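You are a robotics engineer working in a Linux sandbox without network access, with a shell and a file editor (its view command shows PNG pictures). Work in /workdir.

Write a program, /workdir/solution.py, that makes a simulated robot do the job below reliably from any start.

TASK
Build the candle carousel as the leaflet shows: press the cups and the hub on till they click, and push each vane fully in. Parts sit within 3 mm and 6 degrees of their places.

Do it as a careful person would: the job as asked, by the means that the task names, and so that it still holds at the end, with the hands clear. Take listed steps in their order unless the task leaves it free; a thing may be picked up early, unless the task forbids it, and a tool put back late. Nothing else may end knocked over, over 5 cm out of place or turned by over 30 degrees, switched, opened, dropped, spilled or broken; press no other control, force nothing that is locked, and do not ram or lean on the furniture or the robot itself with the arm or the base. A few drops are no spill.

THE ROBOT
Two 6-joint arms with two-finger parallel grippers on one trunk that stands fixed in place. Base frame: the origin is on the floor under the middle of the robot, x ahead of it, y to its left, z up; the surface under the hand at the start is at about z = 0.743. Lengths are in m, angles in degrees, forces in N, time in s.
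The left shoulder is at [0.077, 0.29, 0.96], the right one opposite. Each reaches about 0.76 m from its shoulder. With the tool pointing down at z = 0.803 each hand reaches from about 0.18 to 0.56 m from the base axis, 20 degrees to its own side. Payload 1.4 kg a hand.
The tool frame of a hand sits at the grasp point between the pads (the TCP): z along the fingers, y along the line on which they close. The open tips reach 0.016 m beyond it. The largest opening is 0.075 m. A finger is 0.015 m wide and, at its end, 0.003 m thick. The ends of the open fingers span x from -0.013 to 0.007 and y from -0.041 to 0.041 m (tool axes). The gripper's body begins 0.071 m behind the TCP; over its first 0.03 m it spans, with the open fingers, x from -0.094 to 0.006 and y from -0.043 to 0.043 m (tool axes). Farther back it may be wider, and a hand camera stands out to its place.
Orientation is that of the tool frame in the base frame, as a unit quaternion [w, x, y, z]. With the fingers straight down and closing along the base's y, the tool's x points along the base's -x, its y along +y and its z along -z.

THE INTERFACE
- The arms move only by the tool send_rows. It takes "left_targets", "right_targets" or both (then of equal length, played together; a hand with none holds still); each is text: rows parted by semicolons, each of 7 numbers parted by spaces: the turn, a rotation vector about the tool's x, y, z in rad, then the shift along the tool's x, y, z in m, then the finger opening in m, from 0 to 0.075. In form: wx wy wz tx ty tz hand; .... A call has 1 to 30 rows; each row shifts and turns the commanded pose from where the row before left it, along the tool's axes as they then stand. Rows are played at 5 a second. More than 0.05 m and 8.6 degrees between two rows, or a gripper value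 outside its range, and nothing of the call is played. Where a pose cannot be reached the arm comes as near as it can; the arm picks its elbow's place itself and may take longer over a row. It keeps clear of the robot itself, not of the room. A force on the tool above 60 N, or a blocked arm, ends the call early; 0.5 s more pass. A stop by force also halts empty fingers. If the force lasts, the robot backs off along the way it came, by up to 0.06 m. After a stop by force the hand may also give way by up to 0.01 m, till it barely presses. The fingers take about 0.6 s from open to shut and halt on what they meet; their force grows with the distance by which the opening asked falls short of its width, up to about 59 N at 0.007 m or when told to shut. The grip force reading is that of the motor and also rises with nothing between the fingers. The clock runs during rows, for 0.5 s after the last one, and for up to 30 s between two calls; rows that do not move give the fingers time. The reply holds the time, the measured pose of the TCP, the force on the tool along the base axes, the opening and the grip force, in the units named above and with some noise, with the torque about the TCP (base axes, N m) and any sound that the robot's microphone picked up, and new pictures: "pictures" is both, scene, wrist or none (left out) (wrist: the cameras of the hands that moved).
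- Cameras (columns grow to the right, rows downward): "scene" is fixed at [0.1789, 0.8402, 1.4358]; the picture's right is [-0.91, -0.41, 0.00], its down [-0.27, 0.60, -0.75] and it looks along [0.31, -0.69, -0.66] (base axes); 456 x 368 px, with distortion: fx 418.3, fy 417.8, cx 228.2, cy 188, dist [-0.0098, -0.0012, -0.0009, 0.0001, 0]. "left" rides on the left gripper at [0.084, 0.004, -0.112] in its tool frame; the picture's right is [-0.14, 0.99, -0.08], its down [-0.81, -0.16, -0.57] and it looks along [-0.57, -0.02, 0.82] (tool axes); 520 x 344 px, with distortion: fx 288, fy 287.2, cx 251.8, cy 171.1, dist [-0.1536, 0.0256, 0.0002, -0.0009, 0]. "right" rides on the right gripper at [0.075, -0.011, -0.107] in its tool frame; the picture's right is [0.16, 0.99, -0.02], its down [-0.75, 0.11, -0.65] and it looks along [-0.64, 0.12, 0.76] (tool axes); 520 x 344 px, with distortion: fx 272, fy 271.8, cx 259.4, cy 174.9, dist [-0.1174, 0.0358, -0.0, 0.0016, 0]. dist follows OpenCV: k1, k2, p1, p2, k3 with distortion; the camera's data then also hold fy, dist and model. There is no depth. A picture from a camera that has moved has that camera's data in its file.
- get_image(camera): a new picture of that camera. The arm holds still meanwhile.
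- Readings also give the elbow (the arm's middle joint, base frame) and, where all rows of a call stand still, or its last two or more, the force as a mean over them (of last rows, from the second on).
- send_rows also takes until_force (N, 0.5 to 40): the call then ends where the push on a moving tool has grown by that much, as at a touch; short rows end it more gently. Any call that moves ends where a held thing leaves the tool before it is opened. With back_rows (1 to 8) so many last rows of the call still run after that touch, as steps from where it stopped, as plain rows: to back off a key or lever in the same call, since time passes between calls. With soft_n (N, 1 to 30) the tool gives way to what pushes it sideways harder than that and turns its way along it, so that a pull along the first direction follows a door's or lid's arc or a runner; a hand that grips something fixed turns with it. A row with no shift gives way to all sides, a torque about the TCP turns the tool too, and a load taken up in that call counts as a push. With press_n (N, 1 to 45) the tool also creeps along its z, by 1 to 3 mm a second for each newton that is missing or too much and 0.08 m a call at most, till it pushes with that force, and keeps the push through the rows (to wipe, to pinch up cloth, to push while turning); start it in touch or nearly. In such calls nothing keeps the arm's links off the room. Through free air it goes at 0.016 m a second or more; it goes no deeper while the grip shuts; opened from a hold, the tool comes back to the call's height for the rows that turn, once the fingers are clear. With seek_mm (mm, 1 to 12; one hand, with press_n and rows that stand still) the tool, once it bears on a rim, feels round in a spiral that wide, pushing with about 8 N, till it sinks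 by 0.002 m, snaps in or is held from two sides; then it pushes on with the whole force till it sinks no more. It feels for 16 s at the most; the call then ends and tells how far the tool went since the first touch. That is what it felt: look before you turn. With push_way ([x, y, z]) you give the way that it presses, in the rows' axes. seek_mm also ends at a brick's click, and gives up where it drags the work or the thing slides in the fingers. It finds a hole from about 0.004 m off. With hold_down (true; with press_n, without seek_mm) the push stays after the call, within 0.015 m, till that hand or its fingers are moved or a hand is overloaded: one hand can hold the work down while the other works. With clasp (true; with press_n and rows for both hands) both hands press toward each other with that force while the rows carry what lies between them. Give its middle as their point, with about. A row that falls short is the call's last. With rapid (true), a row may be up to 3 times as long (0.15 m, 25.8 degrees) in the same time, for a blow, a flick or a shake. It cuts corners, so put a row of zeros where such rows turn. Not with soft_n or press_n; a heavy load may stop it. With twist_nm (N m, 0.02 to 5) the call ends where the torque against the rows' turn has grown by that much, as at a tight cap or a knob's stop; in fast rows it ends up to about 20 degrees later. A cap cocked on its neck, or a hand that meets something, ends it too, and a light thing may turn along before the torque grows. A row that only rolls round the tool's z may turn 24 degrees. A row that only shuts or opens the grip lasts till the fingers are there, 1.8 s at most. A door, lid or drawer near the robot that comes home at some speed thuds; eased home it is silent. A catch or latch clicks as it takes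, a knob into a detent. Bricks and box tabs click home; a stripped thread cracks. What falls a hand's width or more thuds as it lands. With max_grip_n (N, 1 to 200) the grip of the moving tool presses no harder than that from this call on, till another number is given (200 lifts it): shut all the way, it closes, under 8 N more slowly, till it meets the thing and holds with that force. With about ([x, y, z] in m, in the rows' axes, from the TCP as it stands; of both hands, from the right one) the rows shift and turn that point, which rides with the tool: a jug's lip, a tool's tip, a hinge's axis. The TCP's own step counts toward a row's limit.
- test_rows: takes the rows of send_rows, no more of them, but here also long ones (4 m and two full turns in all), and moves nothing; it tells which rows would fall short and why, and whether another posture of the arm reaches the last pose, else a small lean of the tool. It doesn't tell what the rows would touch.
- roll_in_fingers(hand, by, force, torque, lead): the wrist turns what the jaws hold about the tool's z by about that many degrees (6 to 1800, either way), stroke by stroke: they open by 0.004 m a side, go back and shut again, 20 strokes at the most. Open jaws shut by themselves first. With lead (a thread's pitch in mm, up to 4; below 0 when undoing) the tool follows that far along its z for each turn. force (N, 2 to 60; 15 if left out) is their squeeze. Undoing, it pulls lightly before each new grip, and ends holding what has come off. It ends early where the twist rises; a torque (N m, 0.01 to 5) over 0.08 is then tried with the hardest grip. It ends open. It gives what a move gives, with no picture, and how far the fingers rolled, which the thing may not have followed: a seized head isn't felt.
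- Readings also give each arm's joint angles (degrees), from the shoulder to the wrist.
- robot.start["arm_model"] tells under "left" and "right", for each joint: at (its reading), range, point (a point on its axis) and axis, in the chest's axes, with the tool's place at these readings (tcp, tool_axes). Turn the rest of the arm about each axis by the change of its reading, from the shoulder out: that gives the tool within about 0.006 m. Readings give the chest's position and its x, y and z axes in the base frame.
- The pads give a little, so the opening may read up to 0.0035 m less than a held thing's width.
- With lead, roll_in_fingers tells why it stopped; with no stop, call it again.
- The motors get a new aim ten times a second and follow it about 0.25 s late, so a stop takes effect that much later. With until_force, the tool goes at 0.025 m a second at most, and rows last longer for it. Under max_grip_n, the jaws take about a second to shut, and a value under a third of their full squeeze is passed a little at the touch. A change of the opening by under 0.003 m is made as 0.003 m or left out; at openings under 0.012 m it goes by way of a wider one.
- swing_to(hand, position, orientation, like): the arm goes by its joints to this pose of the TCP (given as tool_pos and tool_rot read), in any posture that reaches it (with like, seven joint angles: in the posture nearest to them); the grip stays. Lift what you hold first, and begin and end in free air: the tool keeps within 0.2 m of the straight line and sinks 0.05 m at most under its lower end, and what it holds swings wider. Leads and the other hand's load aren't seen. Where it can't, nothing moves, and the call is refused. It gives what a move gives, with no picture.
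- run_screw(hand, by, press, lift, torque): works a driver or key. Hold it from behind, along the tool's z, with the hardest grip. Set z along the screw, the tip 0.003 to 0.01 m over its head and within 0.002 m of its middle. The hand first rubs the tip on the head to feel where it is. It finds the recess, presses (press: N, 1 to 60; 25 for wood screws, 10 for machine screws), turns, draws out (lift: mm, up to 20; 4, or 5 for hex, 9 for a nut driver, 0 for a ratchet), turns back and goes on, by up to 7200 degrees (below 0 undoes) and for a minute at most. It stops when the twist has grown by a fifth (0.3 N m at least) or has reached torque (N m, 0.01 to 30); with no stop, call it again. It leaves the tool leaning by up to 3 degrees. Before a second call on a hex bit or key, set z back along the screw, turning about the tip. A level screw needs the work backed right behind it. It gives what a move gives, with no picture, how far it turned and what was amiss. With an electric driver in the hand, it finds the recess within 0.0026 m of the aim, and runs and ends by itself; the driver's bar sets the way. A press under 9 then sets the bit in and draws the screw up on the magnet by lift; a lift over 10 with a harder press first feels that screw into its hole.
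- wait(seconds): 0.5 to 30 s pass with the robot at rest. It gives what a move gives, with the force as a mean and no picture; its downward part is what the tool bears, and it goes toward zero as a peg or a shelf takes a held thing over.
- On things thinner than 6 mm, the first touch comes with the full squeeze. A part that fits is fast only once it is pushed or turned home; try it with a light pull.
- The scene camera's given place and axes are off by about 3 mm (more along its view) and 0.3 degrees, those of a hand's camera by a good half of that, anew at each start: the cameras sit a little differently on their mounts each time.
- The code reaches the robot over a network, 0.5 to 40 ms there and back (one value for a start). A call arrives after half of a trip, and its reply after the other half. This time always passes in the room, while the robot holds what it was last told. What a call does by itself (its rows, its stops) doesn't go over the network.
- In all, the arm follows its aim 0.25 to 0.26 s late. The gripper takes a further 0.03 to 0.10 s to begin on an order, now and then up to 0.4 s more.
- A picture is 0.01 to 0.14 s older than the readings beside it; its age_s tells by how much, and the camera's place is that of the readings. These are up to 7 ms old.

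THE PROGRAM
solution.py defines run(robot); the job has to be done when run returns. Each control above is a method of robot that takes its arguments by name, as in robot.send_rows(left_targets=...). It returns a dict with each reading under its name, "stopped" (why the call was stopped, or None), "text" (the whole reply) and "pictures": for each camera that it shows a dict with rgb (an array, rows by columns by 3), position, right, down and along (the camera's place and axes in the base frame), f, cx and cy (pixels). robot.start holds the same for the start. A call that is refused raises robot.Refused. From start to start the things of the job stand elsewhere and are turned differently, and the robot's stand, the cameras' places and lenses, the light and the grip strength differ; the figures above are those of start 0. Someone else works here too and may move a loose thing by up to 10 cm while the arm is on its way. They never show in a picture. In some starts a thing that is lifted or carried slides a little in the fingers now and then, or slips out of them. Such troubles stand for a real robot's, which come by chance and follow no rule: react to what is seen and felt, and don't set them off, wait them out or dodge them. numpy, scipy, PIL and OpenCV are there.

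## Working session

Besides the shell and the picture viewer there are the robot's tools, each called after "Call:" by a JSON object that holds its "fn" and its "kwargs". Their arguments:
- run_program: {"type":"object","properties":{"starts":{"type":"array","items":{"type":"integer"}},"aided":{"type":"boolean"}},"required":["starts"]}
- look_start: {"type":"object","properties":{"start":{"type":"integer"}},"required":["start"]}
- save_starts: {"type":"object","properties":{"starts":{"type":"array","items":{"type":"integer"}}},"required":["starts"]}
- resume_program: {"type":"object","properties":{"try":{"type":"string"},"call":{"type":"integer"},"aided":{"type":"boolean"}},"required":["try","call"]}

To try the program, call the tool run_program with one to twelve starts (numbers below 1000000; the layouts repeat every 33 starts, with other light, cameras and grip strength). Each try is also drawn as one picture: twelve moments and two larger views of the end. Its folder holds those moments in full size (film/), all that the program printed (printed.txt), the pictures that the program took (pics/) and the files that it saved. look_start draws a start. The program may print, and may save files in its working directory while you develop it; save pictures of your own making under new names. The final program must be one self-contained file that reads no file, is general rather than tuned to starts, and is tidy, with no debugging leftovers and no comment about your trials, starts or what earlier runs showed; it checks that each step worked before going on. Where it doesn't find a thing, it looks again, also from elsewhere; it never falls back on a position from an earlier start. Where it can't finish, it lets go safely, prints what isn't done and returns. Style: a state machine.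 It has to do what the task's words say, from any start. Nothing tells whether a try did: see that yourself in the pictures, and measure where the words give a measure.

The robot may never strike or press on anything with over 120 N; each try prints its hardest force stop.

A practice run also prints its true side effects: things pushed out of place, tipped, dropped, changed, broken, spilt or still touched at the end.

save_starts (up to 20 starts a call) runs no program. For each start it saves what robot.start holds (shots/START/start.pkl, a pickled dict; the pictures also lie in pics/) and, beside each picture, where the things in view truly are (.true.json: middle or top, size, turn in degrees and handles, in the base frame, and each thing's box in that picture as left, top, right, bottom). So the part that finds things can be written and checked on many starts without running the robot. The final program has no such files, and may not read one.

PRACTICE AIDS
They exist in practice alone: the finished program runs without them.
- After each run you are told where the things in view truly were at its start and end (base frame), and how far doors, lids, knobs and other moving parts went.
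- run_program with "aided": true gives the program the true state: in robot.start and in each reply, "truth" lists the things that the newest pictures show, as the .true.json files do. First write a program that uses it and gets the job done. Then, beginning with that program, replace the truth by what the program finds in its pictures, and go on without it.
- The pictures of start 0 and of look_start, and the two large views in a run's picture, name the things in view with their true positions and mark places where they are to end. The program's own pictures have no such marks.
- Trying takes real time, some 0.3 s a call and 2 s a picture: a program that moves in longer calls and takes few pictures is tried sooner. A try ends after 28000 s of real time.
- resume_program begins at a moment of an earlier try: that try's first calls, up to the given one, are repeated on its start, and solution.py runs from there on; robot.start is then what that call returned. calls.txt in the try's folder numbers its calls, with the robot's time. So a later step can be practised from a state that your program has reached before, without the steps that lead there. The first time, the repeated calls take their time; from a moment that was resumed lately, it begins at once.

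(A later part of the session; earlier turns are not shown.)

Call:
{"fn": "run_program", "kwargs": {"starts": [170,121,123,126], "aided": true}}

```text
start 170: the program ran to its end; ended at 645 s after 482 calls; force stops 0; side effects: none; picture: runs/064_start170/film.png
truly, at the start (base frame, m): carousel foot middle [0.666, 0.022, 0.774], turned 25.0 degrees; carousel spindle middle [0.661, -0.25, 0.835], turned -92.0 degrees; little fir middle [0.421, -0.122, 0.768], turned 179.0 degrees; little fir middle [0.596, 0.214, 0.768], turned -48.0 degrees; little fir middle [0.458, -0.05, 0.768], turned -172.0 degrees; red candle middle [0.36, 0.4, 0.771], turned 131.0 degrees; red candle middle [0.465, 0.594, 0.771], turned -156.0 degrees; red candle middle [0.364, 0.486, 0.771], turned 127.0 degrees; red candle middle [0.5, -0.296, 0.771], turned 120.0 degrees; fan vane middle [0.588, 0.471, 0.756], turned -103.0 degrees; fan vane middle [0.648, 0.457, 0.756], turned -103.0 degrees; fan vane middle [0.707, 0.443, 0.756], turned -103.0 degrees; fan vane middle [0.558, 0.343, 0.756], turned -103.0 degrees; fan vane middle [0.617, 0.329, 0.756], turned -103.0 degrees; fan vane middle [0.677, 0.315, 0.756], turned -103.0 degrees; candle cup middle [0.39, 0.145, 0.753], turned -165.0 degrees
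truly, at the end (base frame, m): carousel foot middle [0.448, 0.088, 0.774], turned -19.0 degrees; carousel spindle middle [0.661, -0.25, 0.835], turned -92.0 degrees; little fir middle [0.421, -0.122, 0.768], turned 179.0 degrees; little fir middle [0.596, 0.214, 0.768], turned -48.0 degrees; little fir middle [0.458, -0.05, 0.768], turned -172.0 degrees; red candle middle [0.36, 0.4, 0.771], turned 131.0 degrees; red candle middle [0.465, 0.594, 0.771], turned -156.0 degrees; red candle middle [0.364, 0.486, 0.771], turned 127.0 degrees; red candle middle [0.5, -0.296, 0.771], turned 120.0 degrees; fan vane middle [0.588, 0.471, 0.756], turned -103.0 degrees; fan vane middle [0.648, 0.457, 0.756], turned -103.0 degrees; fan vane middle [0.707, 0.443, 0.756], turned -103.0 degrees; fan vane middle [0.558, 0.343, 0.756], turned -103.0 degrees; fan vane middle [0.617, 0.329, 0.756], turned -103.0 degrees; fan vane middle [0.677, 0.315, 0.756], turned -103.0 degrees; candle cup middle [0.485, 0.012, 0.77], turned 12.0 degrees
A cup is fitted.
A cup is fitted.
A cup is fitted.
A cup is fitted.
Not done: 4 x candle not fitted, 1 x spindle not fitted, 3 x fir not fitted, 1 x hub not fitted, 6 x vane not fitted.

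start 121: the program ran to its end; ended at 831 s after 632 calls; force stops 3, the hardest at 60 N; side effects: none; picture: runs/064_start121/film.png
truly, at the start (base frame, m): carousel foot middle [0.463, 0.013, 0.777], turned -113.0 degrees; carousel spindle middle [0.569, -0.214, 0.841], turned -4.0 degrees; little fir middle [0.389, 0.589, 0.771], turned -143.0 degrees; little fir middle [0.401, -0.386, 0.771], turned 135.0 degrees; little fir middle [0.383, 0.424, 0.771], turned -124.0 degrees; red candle middle [0.294, 0.029, 0.774], turned 88.0 degrees; red candle middle [0.309, 0.366, 0.774], turned 180.0 degrees; red candle middle [0.602, -0.119, 0.774], turned -43.0 degrees; red candle middle [0.388, -0.322, 0.774], turned -70.0 degrees; fan vane middle [0.507, 0.451, 0.757], turned -108.0 degrees; fan vane middle [0.57, 0.431, 0.757], turned -108.0 degrees; fan vane middle [0.632, 0.41, 0.757], turned -108.0 degrees; fan vane middle [0.465, 0.323, 0.757], turned -108.0 degrees; fan vane middle [0.527, 0.303, 0.757], turned -108.0 degrees; fan vane middle [0.589, 0.282, 0.757], turned -108.0 degrees; candle cup middle [0.345, -0.122, 0.754], turned -153.0 degrees
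truly, at the end (base frame, m): carousel foot middle [0.43, -0.018, 0.777], turned 129.0 degrees; carousel spindle middle [0.569, -0.214, 0.841], turned -4.0 degrees; little fir middle [0.401, -0.386, 0.771], turned 135.0 degrees; red candle middle [0.294, 0.029, 0.774], turned 88.0 degrees; red candle middle [0.602, -0.119, 0.774], turned -43.0 degrees; red candle middle [0.388, -0.322, 0.774], turned -70.0 degrees; fan vane middle [0.507, 0.451, 0.757], turned -108.0 degrees; fan vane middle [0.57, 0.431, 0.757], turned -108.0 degrees; fan vane middle [0.632, 0.41, 0.757], turned -108.0 degrees; fan vane middle [0.465, 0.323, 0.757], turned -108.0 degrees; fan vane middle [0.527, 0.303, 0.757], turned -108.0 degrees; fan vane middle [0.589, 0.282, 0.757], turned -108.0 degrees; candle cup middle [0.518, -0.028, 0.772], turned 37.0 degrees; candle cup middle [0.421, -0.106, 0.772], turned 35.0 degrees; candle cup middle [0.44, 0.069, 0.772], turned 70.0 degrees; candle cup middle [0.343, -0.009, 0.772], turned 24.0 degrees
The cup did not go home; trying again.
The cup did not go home; trying again.
The cup did not go home; trying again.
Setback in 'sight': left hand out of reach, approached as far as the arm can
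Setback in 'press': stopped in row 6 (left hand): the force on the tool passed its limit at 60 N (the readings are from after the stop); the commanded pose is now the measured one
The cup did not go home; trying again.
A cup is fitted.
Setback in 'press': stopped in row 2 (right hand): the force on the tool passed its limit at 60 N (the readings are from after the stop); the commanded pose is now the measured one
The cup did not go home; trying again.
A cup is fitted.
A cup is fitted.
Setback in 'press': stopped in row 3 (right hand): the force on the tool passed its limit at 60 N (the readings are from after the stop); the commanded pose is now the measured one
The cup did not go home; trying again.
A cup is fitted.
Not done: 4 x candle not fitted, 1 x spindle not fitted, 3 x fir not fitted, 1 x hub not fitted, 6 x vane not fitted.

start 123: the program ran to its end; ended at 869 s after 666 calls; force stops 0; side effects: none; picture: runs/064_start123/film.png
truly, at the start (base frame, m): carousel foot middle [0.468, 0.055, 0.785], turned -106.0 degrees; carousel spindle middle [0.555, -0.146, 0.849], turned -175.0 degrees; little fir middle [0.637, -0.092, 0.779], turned -94.0 degrees; little fir middle [0.293, 0.491, 0.779], turned 111.0 degrees; little fir middle [0.447, -0.366, 0.779], turned -131.0 degrees; red candle middle [0.38, -0.071, 0.782], turned 35.0 degrees; red candle middle [0.531, 0.537, 0.782], turned 18.0 degrees; red candle middle [0.367, 0.32, 0.782], turned 6.0 degrees; fan vane middle [0.466, 0.388, 0.765], turned -80.0 degrees; fan vane middle [0.527, 0.399, 0.765], turned -80.0 degrees; fan vane middle [0.588, 0.41, 0.765], turned -80.0 degrees; fan vane middle [0.489, 0.259, 0.765], turned -80.0 degrees; fan vane middle [0.55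, 0.27, 0.765], turned -80.0 degrees; fan vane middle [0.611, 0.281, 0.765], turned -80.0 degrees; candle cup middle [0.321, 0.076, 0.762], turned -140.0 degrees; candle cup middle [0.359, -0.298, 0.762], turned -55.0 degrees
truly, at the end (base frame, m): carousel foot middle [0.444, -0.069, 0.785], turned -144.0 degrees; carousel spindle middle [0.344, 0.41, 0.849], turned -115.0 degrees; little fir middle [0.637, -0.092, 0.779], turned -94.0 degrees; little fir middle [0.293, 0.491, 0.779], turned 111.0 degrees; little fir middle [0.447, -0.366, 0.779], turned -131.0 degrees; red candle middle [0.609, 0.186, 0.782], turned -6.0 degrees; red candle middle [0.479, -0.282, 0.782], turned 9.0 degrees; red candle middle [0.531, 0.537, 0.782], turned 18.0 degrees; red candle middle [0.367, 0.32, 0.782], turned 6.0 degrees; fan vane middle [0.466, 0.388, 0.765], turned -80.0 degrees; fan vane middle [0.527, 0.399, 0.765], turned -80.0 degrees; fan vane middle [0.588, 0.41, 0.765], turned -80.0 degrees; fan vane middle [0.489, 0.259, 0.765], turned -80.0 degrees; fan vane middle [0.55, 0.27, 0.765], turned -80.0 degrees; fan vane middle [0.611, 0.281, 0.765], turned -80.0 degrees; candle cup middle [0.356, -0.055, 0.78], turned 163.0 degrees
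Setback in 'review': a foot is not where it was
A cup is fitted.
The cup did not go home; trying again.
The cup did not go home; trying again.
The cup did not go home; trying again.
The cup did not go home; trying again.
A cup is fitted.
A cup is fitted.
A cup is fitted.
Not done: 4 x candle not fitted, 1 x spindle not fitted, 3 x fir not fitted, 1 x hub not fitted, 6 x vane not fitted.

start 126: the program ran to its end; ended at 670 s after 516 calls; force stops 2, the hardest at 60 N; side effects: none; picture: runs/064_start126/film.png
truly, at the start (base frame, m): carousel foot middle [0.531, 0.126, 0.768], turned -90.0 degrees; carousel spindle middle [0.637, -0.147, 0.83], turned 92.0 degrees; little fir middle [0.45, -0.056, 0.762], turned 137.0 degrees; little fir middle [0.441, -0.159, 0.762], turned 82.0 degrees; little fir middle [0.329, 0.15, 0.762], turned 50.0 degrees; red candle middle [0.379, -0.15, 0.765], turned -79.0 degrees; red candle middle [0.476, -0.378, 0.765], turned 12.0 degrees; red candle middle [0.399, 0.537, 0.765], turned -78.0 degrees; red candle middle [0.424, 0.436, 0.765], turned -52.0 degrees; fan vane middle [0.498, 0.476, 0.748], turned -84.0 degrees; fan vane middle [0.556, 0.482, 0.748], turned -84.0 degrees; fan vane middle [0.614, 0.488, 0.748], turned -84.0 degrees; fan vane middle [0.511, 0.356, 0.748], turned -84.0 degrees; fan vane middle [0.569, 0.362, 0.748], turned -84.0 degrees; fan vane middle [0.627, 0.368, 0.748], turned -84.0 degrees; candle cup middle [0.372, 0.064, 0.745], turned 16.0 degrees
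truly, at the end (base frame, m): carousel foot middle [0.444, 0.079, 0.768], turned 150.0 degrees; carousel spindle middle [0.637, -0.147, 0.83], turned 92.0 degrees; little fir middle [0.45, -0.056, 0.762], turned 137.0 degrees; little fir middle [0.441, -0.159, 0.762], turned 82.0 degrees; little fir middle [0.329, 0.15, 0.762], turned 50.0 degrees; red candle middle [0.379, -0.15, 0.765], turned -79.0 degrees; red candle middle [0.476, -0.378, 0.765], turned 12.0 degrees; red candle middle [0.399, 0.537, 0.765], turned -78.0 degrees; red candle middle [0.424, 0.436, 0.765], turned -52.0 degrees; fan vane middle [0.498, 0.476, 0.748], turned -84.0 degrees; fan vane middle [0.556, 0.482, 0.748], turned -84.0 degrees; fan vane middle [0.614, 0.488, 0.748], turned -84.0 degrees; fan vane middle [0.511, 0.356, 0.748], turned -84.0 degrees; fan vane middle [0.569, 0.362, 0.748], turned -84.0 degrees; fan vane middle [0.627, 0.368, 0.748], turned -84.0 degrees; candle cup middle [0.467, -0.004, 0.763], turned -76.0 degrees
Setback in 'review': a foot is not where it was
A cup is fitted.
A cup is fitted.
Setback in 'press': stopped in row 2 (right hand): the force on the tool passed its limit at 60 N (the readings are from after the stop); the commanded pose is now the measured one
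The cup did not go home; trying again.
A cup is fitted.
Setback in 'press': stopped in row 3 (right hand): the force on the tool passed its limit at 60 N (the readings are from after the stop); the commanded pose is now the measured one
The cup did not go home; trying again.
A cup is fitted.
Not done: 4 x candle not fitted, 1 x spindle not fitted, 3 x fir not fitted, 1 x hub not fitted, 6 x vane not fitted.
```

Call:
{"fn": "resume_program", "kwargs": {"try": "063_start152", "call": 1791, "aided": true}}

```text
start 152: the program ran to its end; ended at 3069 s after 321 calls; force stops 2, the hardest at 67 N; side effects: none; picture: runs/065_start152/film.png
truly, at the start (base frame, m): carousel foot middle [0.553, -0.076, 0.773], turned -85.0 degrees; carousel spindle middle [0.669, -0.313, 0.84], turned 6.0 degrees; little fir middle [0.394, -0.415, 0.767], turned 61.0 degrees; little fir middle [0.539, 0.475, 0.767], turned -159.0 degrees; little fir middle [0.535, -0.286, 0.767], turned 172.0 degrees; red candle middle [0.574, -0.417, 0.77], turned 115.0 degrees; red candle middle [0.35, -0.38, 0.77], turned 67.0 degrees; red candle middle [0.363, 0.061, 0.77], turned 166.0 degrees; red candle middle [0.438, 0.375, 0.77], turned 141.0 degrees; fan vane middle [0.557, 0.268, 0.752], turned -94.0 degrees; fan vane middle [0.624, 0.263, 0.752], turned -94.0 degrees; fan vane middle [0.692, 0.258, 0.752], turned -94.0 degrees; fan vane middle [0.547, 0.131, 0.752], turned -94.0 degrees; fan vane middle [0.614, 0.126, 0.752], turned -94.0 degrees; fan vane middle [0.682, 0.121, 0.752], turned -94.0 degrees; candle cup middle [0.439, -0.287, 0.75], turned 150.0 degrees
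truly, at the end (base frame, m): carousel foot middle [0.421, -0.129, 0.773], turned -78.0 degrees; carousel spindle middle [0.421, -0.129, 0.864], turned -113.0 degrees; little fir middle [0.381, -0.112, 0.801], turned 115.0 degrees; little fir middle [0.427, -0.172, 0.801], turned -14.0 degrees; little fir middle [0.456, -0.102, 0.801], turned 23.0 degrees; red candle middle [0.471, -0.052, 0.803], turned 157.0 degrees; red candle middle [0.498, -0.178, 0.803], turned 92.0 degrees; red candle middle [0.372, -0.205, 0.803], turned 136.0 degrees; red candle middle [0.345, -0.08, 0.803], turned 80.0 degrees; fan vane middle [0.412, -0.196, 0.965], turned -98.0 degrees; fan vane middle [0.359, -0.154, 0.965], turned -158.0 degrees; fan vane middle [0.367, -0.086, 0.965], turned 142.0 degrees; fan vane middle [0.484, -0.104, 0.965], turned 22.0 degrees; fan vane middle [0.431, -0.062, 0.965], turned 82.0 degrees; fan vane middle [0.475, -0.171, 0.965], turned -38.0 degrees; candle cup middle [0.345, -0.08, 0.768], turned -168.0 degrees
The carousel is built.
```

```bash
cd /workdir; cut -c1-170 runs/065_start152/dev.txt | grep -v "   scene\|turn hub" | head -150
```

```text
choose t0 c0 
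      true vanes t0  -160:3.0 -101:12.4 -41:6.1 19:6.6 79:13.0 139:1.9
  audit t2638 c17 [ 4.8 13.9  6.5 14.3  7.7  2.4][-160.3   79.7  -40.3 -100.3   19.7  139.7]
choose t2638 c17 PRODS l80+r-100
     start [4, 5]
      true vanes t2656  -151:3.1 -91:13.6 -31:5.4 29:6.3 89:13.0 149:2.1
        left moved [ 0.   0.4 -0. ] of [-29.   -0.   14.5] force [ 0.9 -0.4  0.4]
        right moved [-0.1  0.3  0.1] of [-29.    0.   14.5] force [0.6 4.  3.1]
        left moved [-25.9  -0.6  14.4] of [-29.   -0.   14.5] force [ 2.3  4.4 -2.6]
        right moved [-27.9  -0.4  13.4] of [-29.    0.   14.5] force [ 0.4 -0.6 -2.5]
     pushed [6, 7]
      true vanes t2657  -149:3.7 -88:8.7 -29:4.9 32:6.5 91:14.0 151:3.3
        left moved [-12.5   0.8  13.2] of [-29.   -0.   14.5] force [-3.8 -9.9  3.1]
        right moved [-16.    0.5  14.5] of [-29.    0.   14.5] force [-0.3  2.8  1.5]
     back [8, 9]
      true vanes t2658  -149:4.4 -89:10.2 -29:6.5 31:6.7 91:13.4 151:3.0
     withdrawn []
      true vanes t2662  -149:4.4 -89:10.2 -29:6.5 31:6.7 91:13.4 151:3.0
  prod t2662 c33 
      true vanes t2662  -149:4.4 -89:10.2 -29:6.5 31:6.7 91:13.4 151:3.0
  audit t2687 c48 [ 5.2 14.7  7.3 11.7  8.2  4. ][-148.2   91.8  -28.2  -88.2   31.8  151.8]
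choose t2687 c48 PRODS l92+r-88
     start [14, 15]
      true vanes t2704  -149:4.4 -89:10.2 -29:6.5 31:6.7 91:13.4 151:3.0
        left moved [ 0.4 -0.1  0.7] of [-29.    0.   14.5] force [-0.2  0.4  0.4]
        right moved [-0.5 -1.4  0.6] of [-29.   -0.   14.5] force [0.6 0.3 0.3]
        left moved [-20.7  -1.1  14.6] of [-29.    0.   14.5] force [ 1.7  1.3 -0.4]
        right moved [-21.3  -0.2  12. ] of [-29.   -0.   14.5] force [ 1.7 -1.4 -1.3]
     pushed [16, 17]
      true vanes t2705  -151:3.7 -91:0.9 -31:6.1 29:7.2 89:1.7 149:3.7
        left moved [-13.2   2.3  12.8] of [-29.    0.   14.5] force [0.5 1.2 0. ]
        right moved [-13.9  -0.7  13.9] of [-29.   -0.   14.5] force [ 0.2 -0.6 -0.5]
     back [18, 19]
      true vanes t2706  -151:4.5 -91:0.8 -31:6.0 29:6.7 89:1.8 149:3.8
     withdrawn []
      true vanes t2710  -151:5.1 -91:3.1 -31:5.7 29:6.1 89:2.5 149:4.6
  prod t2710 c63 
      true vanes t2710  -151:5.1 -91:3.1 -31:5.7 29:6.1 89:2.5 149:4.6
  audit t2735 c78 [6.  3.9 7.6 3.9 8.3 5.3][-150.6   89.4  -30.7  -90.6   29.4  149.3]
choose t2735 c78 PRODS l29+r-151 l149+r-31 l89+r-91
     start [24, 25]
      true vanes t2755  -151:5.1 -91:3.1 -31:5.7 29:6.1 89:3.5 149:4.6
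        left moved [-0.3 -0.5 -1.3] of [-23.2  -0.   11.4] force [-3.   4.3 -0.6]
        right moved [ 1.8  0.4 -0.6] of [-20.9   0.   10.7] force [-3.1  1.   2. ]
        left moved [-14.8   0.7   5.5] of [-23.2  -0.   11.4] force [-2.   4.2 -1.5]
        right moved [-13.2  -1.1   7.1] of [-20.9   0.   10.7] force [ 3.4  0.  -1.5]
     pushed [26, 27]
      true vanes t2756  -152:0.4 -92:4.8 -33:6.2 28:0.5 88:3.9 148:4.8
        left moved [-10.5  -1.1  12. ] of [-23.2  -0.   11.4] force [-6.9 10.  -2.8]
        right moved [-5.7 -0.6 13. ] of [-20.9   0.   10.7] force [-2.7 -0.2  0.6]
     back [28, 29]
      true vanes t2757  -152:0.3 -92:4.6 -32:6.1 27:1.4 88:5.1 148:4.9
     withdrawn []
      true vanes t2761  -152:0.3 -92:5.6 -32:6.1 27:1.4 88:7.1 148:4.9
     start [30, 31]
      true vanes t2777  -152:0.3 -92:5.6 -32:6.1 27:1.4 88:7.1 148:4.9
        left moved [1.5 0.4 0.4] of [-20.5  -0.   10.5] force [0.6 0.9 0.5]
        right moved [-1.   0.2  0.2] of [-22.8  -0.   11.1] force [-1.9 -0.5  0.3]
        left moved [-12.5  -0.5  10.9] of [-20.5  -0.   10.5] force [ 4.7 -1.9 -2.4]
        right moved [-15.9  -0.8  10.6] of [-22.8  -0.   11.1] force [ 0.6 -0.1  0.1]
     pushed [32, 33]
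      true vanes t2778  -153:0.8 -93:6.2 -33:-0.1 27:0.5 87:7.6 147:1.3
        left moved [-4.9  0.1  9.3] of [-20.5  -0.   10.5] force [-5.5  2.1  1.7]
        right moved [-10.   -0.1  10.7] of [-22.8  -0.   11.1] force [-0.7  0.3  0.4]
     back [34, 35]
      true vanes t2779  -153:1.2 -93:7.5 -33:0.6 27:1.0 87:8.3 147:2.0
     withdrawn []
      true vanes t2783  -153:1.2 -93:7.5 -33:0.6 27:1.0 87:8.3 147:2.0
     start [36, 37]
      true vanes t2797  -153:1.2 -93:7.5 -33:0.6 27:1.0 87:8.3 147:2.0
        left moved [-0.2  0.1 -2.9] of [-24.2   0.   12.1] force [-1.  -0.9  1.1]
        right moved [-0.4 -0.1  1. ] of [-24.2  -0.   12.1] force [0.3 0.9 1.2]
        left moved [-16.9  -0.4  11.7] of [-24.2   0.   12.1] force [-2.1 -4.3  1.4]
        right moved [-17.   -0.4   8.7] of [-24.2  -0.   12.1] force [ 1.5  0.5 -0.6]
     pushed [38, 39]
      true vanes t2798  -155:1.6 -94:0.9 -34:1.2 26:1.0 86:1.0 146:1.8
        left moved [-9.5  0.6  9.7] of [-24.2   0.   12.1] force [-6.1 -7.1  3.7]
        right moved [-8.  -2.4  9.1] of [-24.2  -0.   12.1] force [-0.6  1.9 -0.2]
     back [40, 41]
      true vanes t2799  -154:1.7 -94:1.6 -34:2.5 26:1.4 86:0.3 146:1.8
     withdrawn []
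      true vanes t2804  -154:1.8 -94:2.4 -35:2.8 26:1.3 85:2.6 146:2.0
  prod t2804 c123 
      true vanes t2804  -154:1.8 -94:2.4 -35:2.8 26:1.3 85:2.6 146:2.0
  audit t2828 c138 [3.1 3.9 4.1 3.8 2.8 3.7][-153.9   86.1  -33.9  -93.9   26.1  146.1]
choose t2828 c138 PRODS l26+r-154 l146+r-34 l86+r-94
     start [46, 47]
      true vanes t2850  -154:1.8 -94:2.4 -35:2.8 26:1.3 85:2.6 146:2.0
        left moved [-0.2  0.4 -0.7] of [-17.9   0.    8.8] force [-1.7  3.3 -0.7]
        right moved [ 0.7 -0.3 -0.6] of [-18.2  -0.    9.3] force [-0.7 -1.8 -2. ]
        left moved [-10.9   1.6   5.3] of [-17.9   0.    8.8] force [ 3.2 -1.6  0. ]
        right moved [-9.9  0.7  8.3] of [-18.2  -0.    9.3] force [ 3.5  0.1 -2.7]
     pushed [48, 49]
      true vanes t2851  -154:0.9 -95:4.1 -35:3.0 26:0.8 85:2.1 145:3.1
        left moved [-6.6  0.1 10.5] of [-17.9   0.    8.8] force [ 0.8 -2.2  0.2]
        right moved [-0.2  0.2 10. ] of [-18.2  -0.    9.3] force [-3.2  0.   2.8]
     back [50, 51]
      true vanes t2852  -155:0.5 -95:4.0 -35:2.9 25:1.4 85:4.2 145:3.1
     withdrawn []
      true vanes t2856  -155:0.9 -95:5.4 -35:3.7 24:1.0 85:4.8 144:3.7
     start [52, 53]
      true vanes t2872  -155:0.9 -95:5.4 -35:3.7 24:1.0 85:4.8 144:3.7
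        left moved [ 0.4 -0.6 -0.6] of [-19.3  -0.    9.8] force [-0.3  0.9  0.8]
        right moved [-0.   0.1  1.5] of [-19.7   0.    9.7] force [ 0.2 -0.3 -0.1]
        left moved [-11.5  -0.6   9.8] of [-19.3  -0.    9.8] force [-0.   0.4  0.5]
        right moved [-12.4   0.1   9. ] of [-19.7   0.    9.7] force [3.9 1.9 1.7]
     pushed [54, 55]
      true vanes t2873  -156:1.6 -95:6.1 -36:0.5 25:1.1 84:6.2 145:1.1
        left moved [-4.7 -2.2  8.2] of [-19.3  -0.    9.8] force [-2.6  1.2 -0.2]
        right moved [-4.9 -0.1 10. ] of [-19.7   0.    9.7] force [4.1 3.5 1.9]
     back [56, 57]
      true vanes t2874  -156:1.4 -96:7.2 -36:0.8 24:1.4 84:7.2 144:0.8
     withdrawn []
      true vanes t2879  -155:1.6 -96:7.4 -35:1.6 24:1.2 84:7.9 144:2.2
     start [58, 59]
      true vanes t2893  -155:1.6 -96:7.4 -35:1.6 24:1.2 84:7.9 144:2.2
        left moved [ 1.5 -0.3 -0.5] of [-23.9  -0.   12. ] force [ 0.2 -0.4  0.2]
        right moved [-0.6 -0.1 -0.5] of [-23.9   0.   11.9] force [0.5 0.3 1.5]
        left moved [-16.1   0.6  12.9] of [-23.9  -0.   12. ] force [ 2.8  3.4 -2.3]
        right moved [-17.7   0.7   7.5] of [-23.9   0.   11.9] force [ 2.3  0.3 -1. ]
     pushed [60, 61]
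      true vanes t2894  -156:1.8 -96:1.0 -36:1.6 24:0.5 84:0.3 144:2.0
        left moved [-9.2 -0.7 11.3] of [-23.9  -0.   12. ] force [-4.8 -8.4  2.6]
        right moved [-9.5 -0.9 10.7] of [-23.9   0.   11.9] force [-1.6  5.2  2.1]
     back [62, 63]
      true vanes t2895  -156:2.1 -96:1.8 -36:2.6 24:1.1 84:0.6 144:2.4
     withdrawn []
      true vanes t2899  -156:1.9 -96:2.6 -37:3.2 24:1.4 84:1.8 144:2.4
  prod t2899 c184 
      true vanes t2899  -156:1.9 -96:2.6 -37:3.2 24:1.4 84:1.8 144:2.4
  audit t2923 c199 [3.  3.8 4.5 3.8 2.2 4. ][-155.7   84.3  -35.7  -95.7   24.3  144.3]
choose t2923 c199 PRODS l24+r-156 l144+r-36 l84+r-96
     start [68, 69]
      true vanes t2944  -156:1.7 -96:3.4 -36:3.2 24:1.5 84:3.0 144:3.2
        left moved [-0.7  0.5 -1.4] of [-17.4   0.    8.5] force [-2.3  3.2 -0.2]
        right moved [ 0.2 -0.7 -0.1] of [-18.2  -0.    9.3] force [-2.7  0.9  1.8]
        left moved [-10.    1.3   4.4] of [-17.4   0.    8.5] force [-3.7  7.1 -1.8]
        right moved [-9.8 -0.3  5.8] of [-18.2  -0.    9.3] force [ 1.9 -0.9 -0.7]
     pushed [70, 71]
      true vanes t2945  -157:0.6 -98:4.7 -38:4.3 23:1.0 82:4.2 142:3.7
        left moved [-5.5 -0.   9.5] of [-17.4   0.    8.5] force [-7.2  9.2 -2.8]
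        right moved [-1.5 -0.2  9.1] of [-18.2  -0.    9.3] force [-4.1  0.2  2.5]
     back [72, 73]
      true vanes t2946  -158:1.1 -97:5.8 -38:4.4 23:0.6 82:5.0 142:3.6
     withdrawn []
      true vanes t2950  -158:1.1 -97:6.8 -37:5.2 23:0.6 82:6.0 143:4.4
     start [74, 75]
      true vanes t2966  -158:1.1 -97:6.8 -37:5.2 23:0.6 82:6.0 143:4.4
        left moved [-0.8  0.3 -0. ] of [-19.9  -0.   10.1] force [ 0.4 -0.3  0.7]
        right moved [-0.2  0.   0.5] of [-20.5  -0.   10. ] force [1.  0.2 1.8]
```

```bash
cd /workdir && for s in 170 121 123 126; do echo == $s; grep "JOB slide\|pull\|turn foot\|review'" runs/064_start$s/dev.txt | sed -E 's/ +pull ([0-9.]+) ([0-9]+) foot at \[ *[-0-9.]+ +[-0-9.]+ +([0-9.]+) *\]/\1:\3/' | cut -c1-130 | tr '\n' ' ' | sed 's/choose/\nchoose/g'; echo; done
```

```text
== 170

choose t254 c180 JOB slide left foot [664.6  22.4 740. ] -> [450.  90. 740.] turn 37 pitch 52 cost 0.2 1.0:738.8 2.0:739.2 3.0:739.9 4.0:740.4 5.0:740.8 6.0:741.3 7.0:741.8 7.0:741.9 3.5:740.6 0.0:738.7 0.0:738.8 0.0:738.8       turn foot -1.0 
choose t512 c380 JOB slide right foot [448.6  90.4 739.9] -> [448.6  90.4 739.9] turn -90 pitch 29 cost 0.0 1.0:740.9 2.0:740.8 3.0:741. 4.0:741. 5.0:741.9 6.0:742.4 7.0:742.9 8.0:743.8 8.0:742.9 4.0:742.1 0.0:740.5 0.0:740.2 0.0:740.8       turn foot 10.6 
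== 121

choose t105 c88 JOB slide left foot [462.7  12.1 742.8] -> [440.  -20.  742.8] turn -31 pitch 29 cost 0.0 1.0:743.1 2.0:743.3 3.0:744.3 4.0:747.4 4.0:752.4 2.0:745.6 0.0:741.8 0.0:741.8 0.0:742.6       turn foot 0.0 
choose t694 c530 JOB slide left foot [432.1 -18.8 740.4] -> [432.1 -18.8 740.4] turn -90 pitch 29 cost 0.0 1.0:741.8 2.0:741.8 3.0:741.6 4.0:743.1 5.0:747.3 5.0:748.5 2.5:744.3 0.0:741. 0.0:741.6 0.0:740.7       turn foot -1.1 
== 123

choose t208 c152 JOB slide left foot [468.6  57.  751.2] -> [450.  -60.  751.2] turn -43 pitch 29 cost 0.0 1.0:751. 2.0:751.2 3.0:752.9 4.0:754.9 4.0:761.1 2.0:754.5 0.0:750.1 0.0:750.5 0.0:750.1       turn foot 0.0 ## Setback in 'review': a foot is not where it was       turn foot -1.0 
choose t283 c196 JOB slide right foot [490.9  -0.7 750.4] -> [450.  -60.  750.4] turn 1 pitch 29 cost 0.1 1.0:752.1 2.0:752.1 3.0:751.9 4.0:756.7 4.0:758.8 2.0:755.5 0.0:750.3 0.0:750.3 0.0:749.8       turn foot 1.0 
== 126

choose t160 c119 JOB slide left foot [529.3 126.7 735.2] -> [440.   80.  735.2] turn -30 pitch 29 cost 0.0 1.0:734.8 2.0:737.3 2.0:740. 1.0:737.2 0.0:733.3 0.0:734. 0.0:734.3       turn foot 1.0 ## Setback in 'review': a foot is not where it was       turn foot 2.0 
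choose t230 c161 JOB slide right foot [509.4  83.1 734.7] -> [440.   80.  734.7] turn -2 pitch 29 cost 0.1 1.0:735.7 2.0:738. 2.0:741.2 1.0:738.6 0.0:734.3 0.0:734.1       turn foot -1.0 
choose t540 c410 JOB slide right foot [441.9  80.7 734.9] -> [441.9  80.7 734.9] turn -90 pitch 29 cost 0.0 1.0:736.2 2.0:737.3 3.0:738.1 4.0:742.3 4.0:746.7 2.0:739.8 0.0:735.3       turn foot -0.4 
```

```bash
cd /workdir; wc -l src/*.py; ls runs | tail -20
```

```text
   240 src/a_kin.py
   167 src/b_view.py
   323 src/c_parts.py
   216 src/d_arm.py
   129 src/e_plan.py
   203 src/f_find.py
   262 src/g_bench.py
   405 src/h_jobs.py
   509 src/i_task.py
  2454 total
059_start101
059_start105
059_start122
059_start124
060_start137
061_start137
062_start137
063_start120
063_start121
063_start123
063_start126
063_start152
063_start155
063_start157
063_start170
064_start121
064_start123
064_start126
064_start170
065_start152
```

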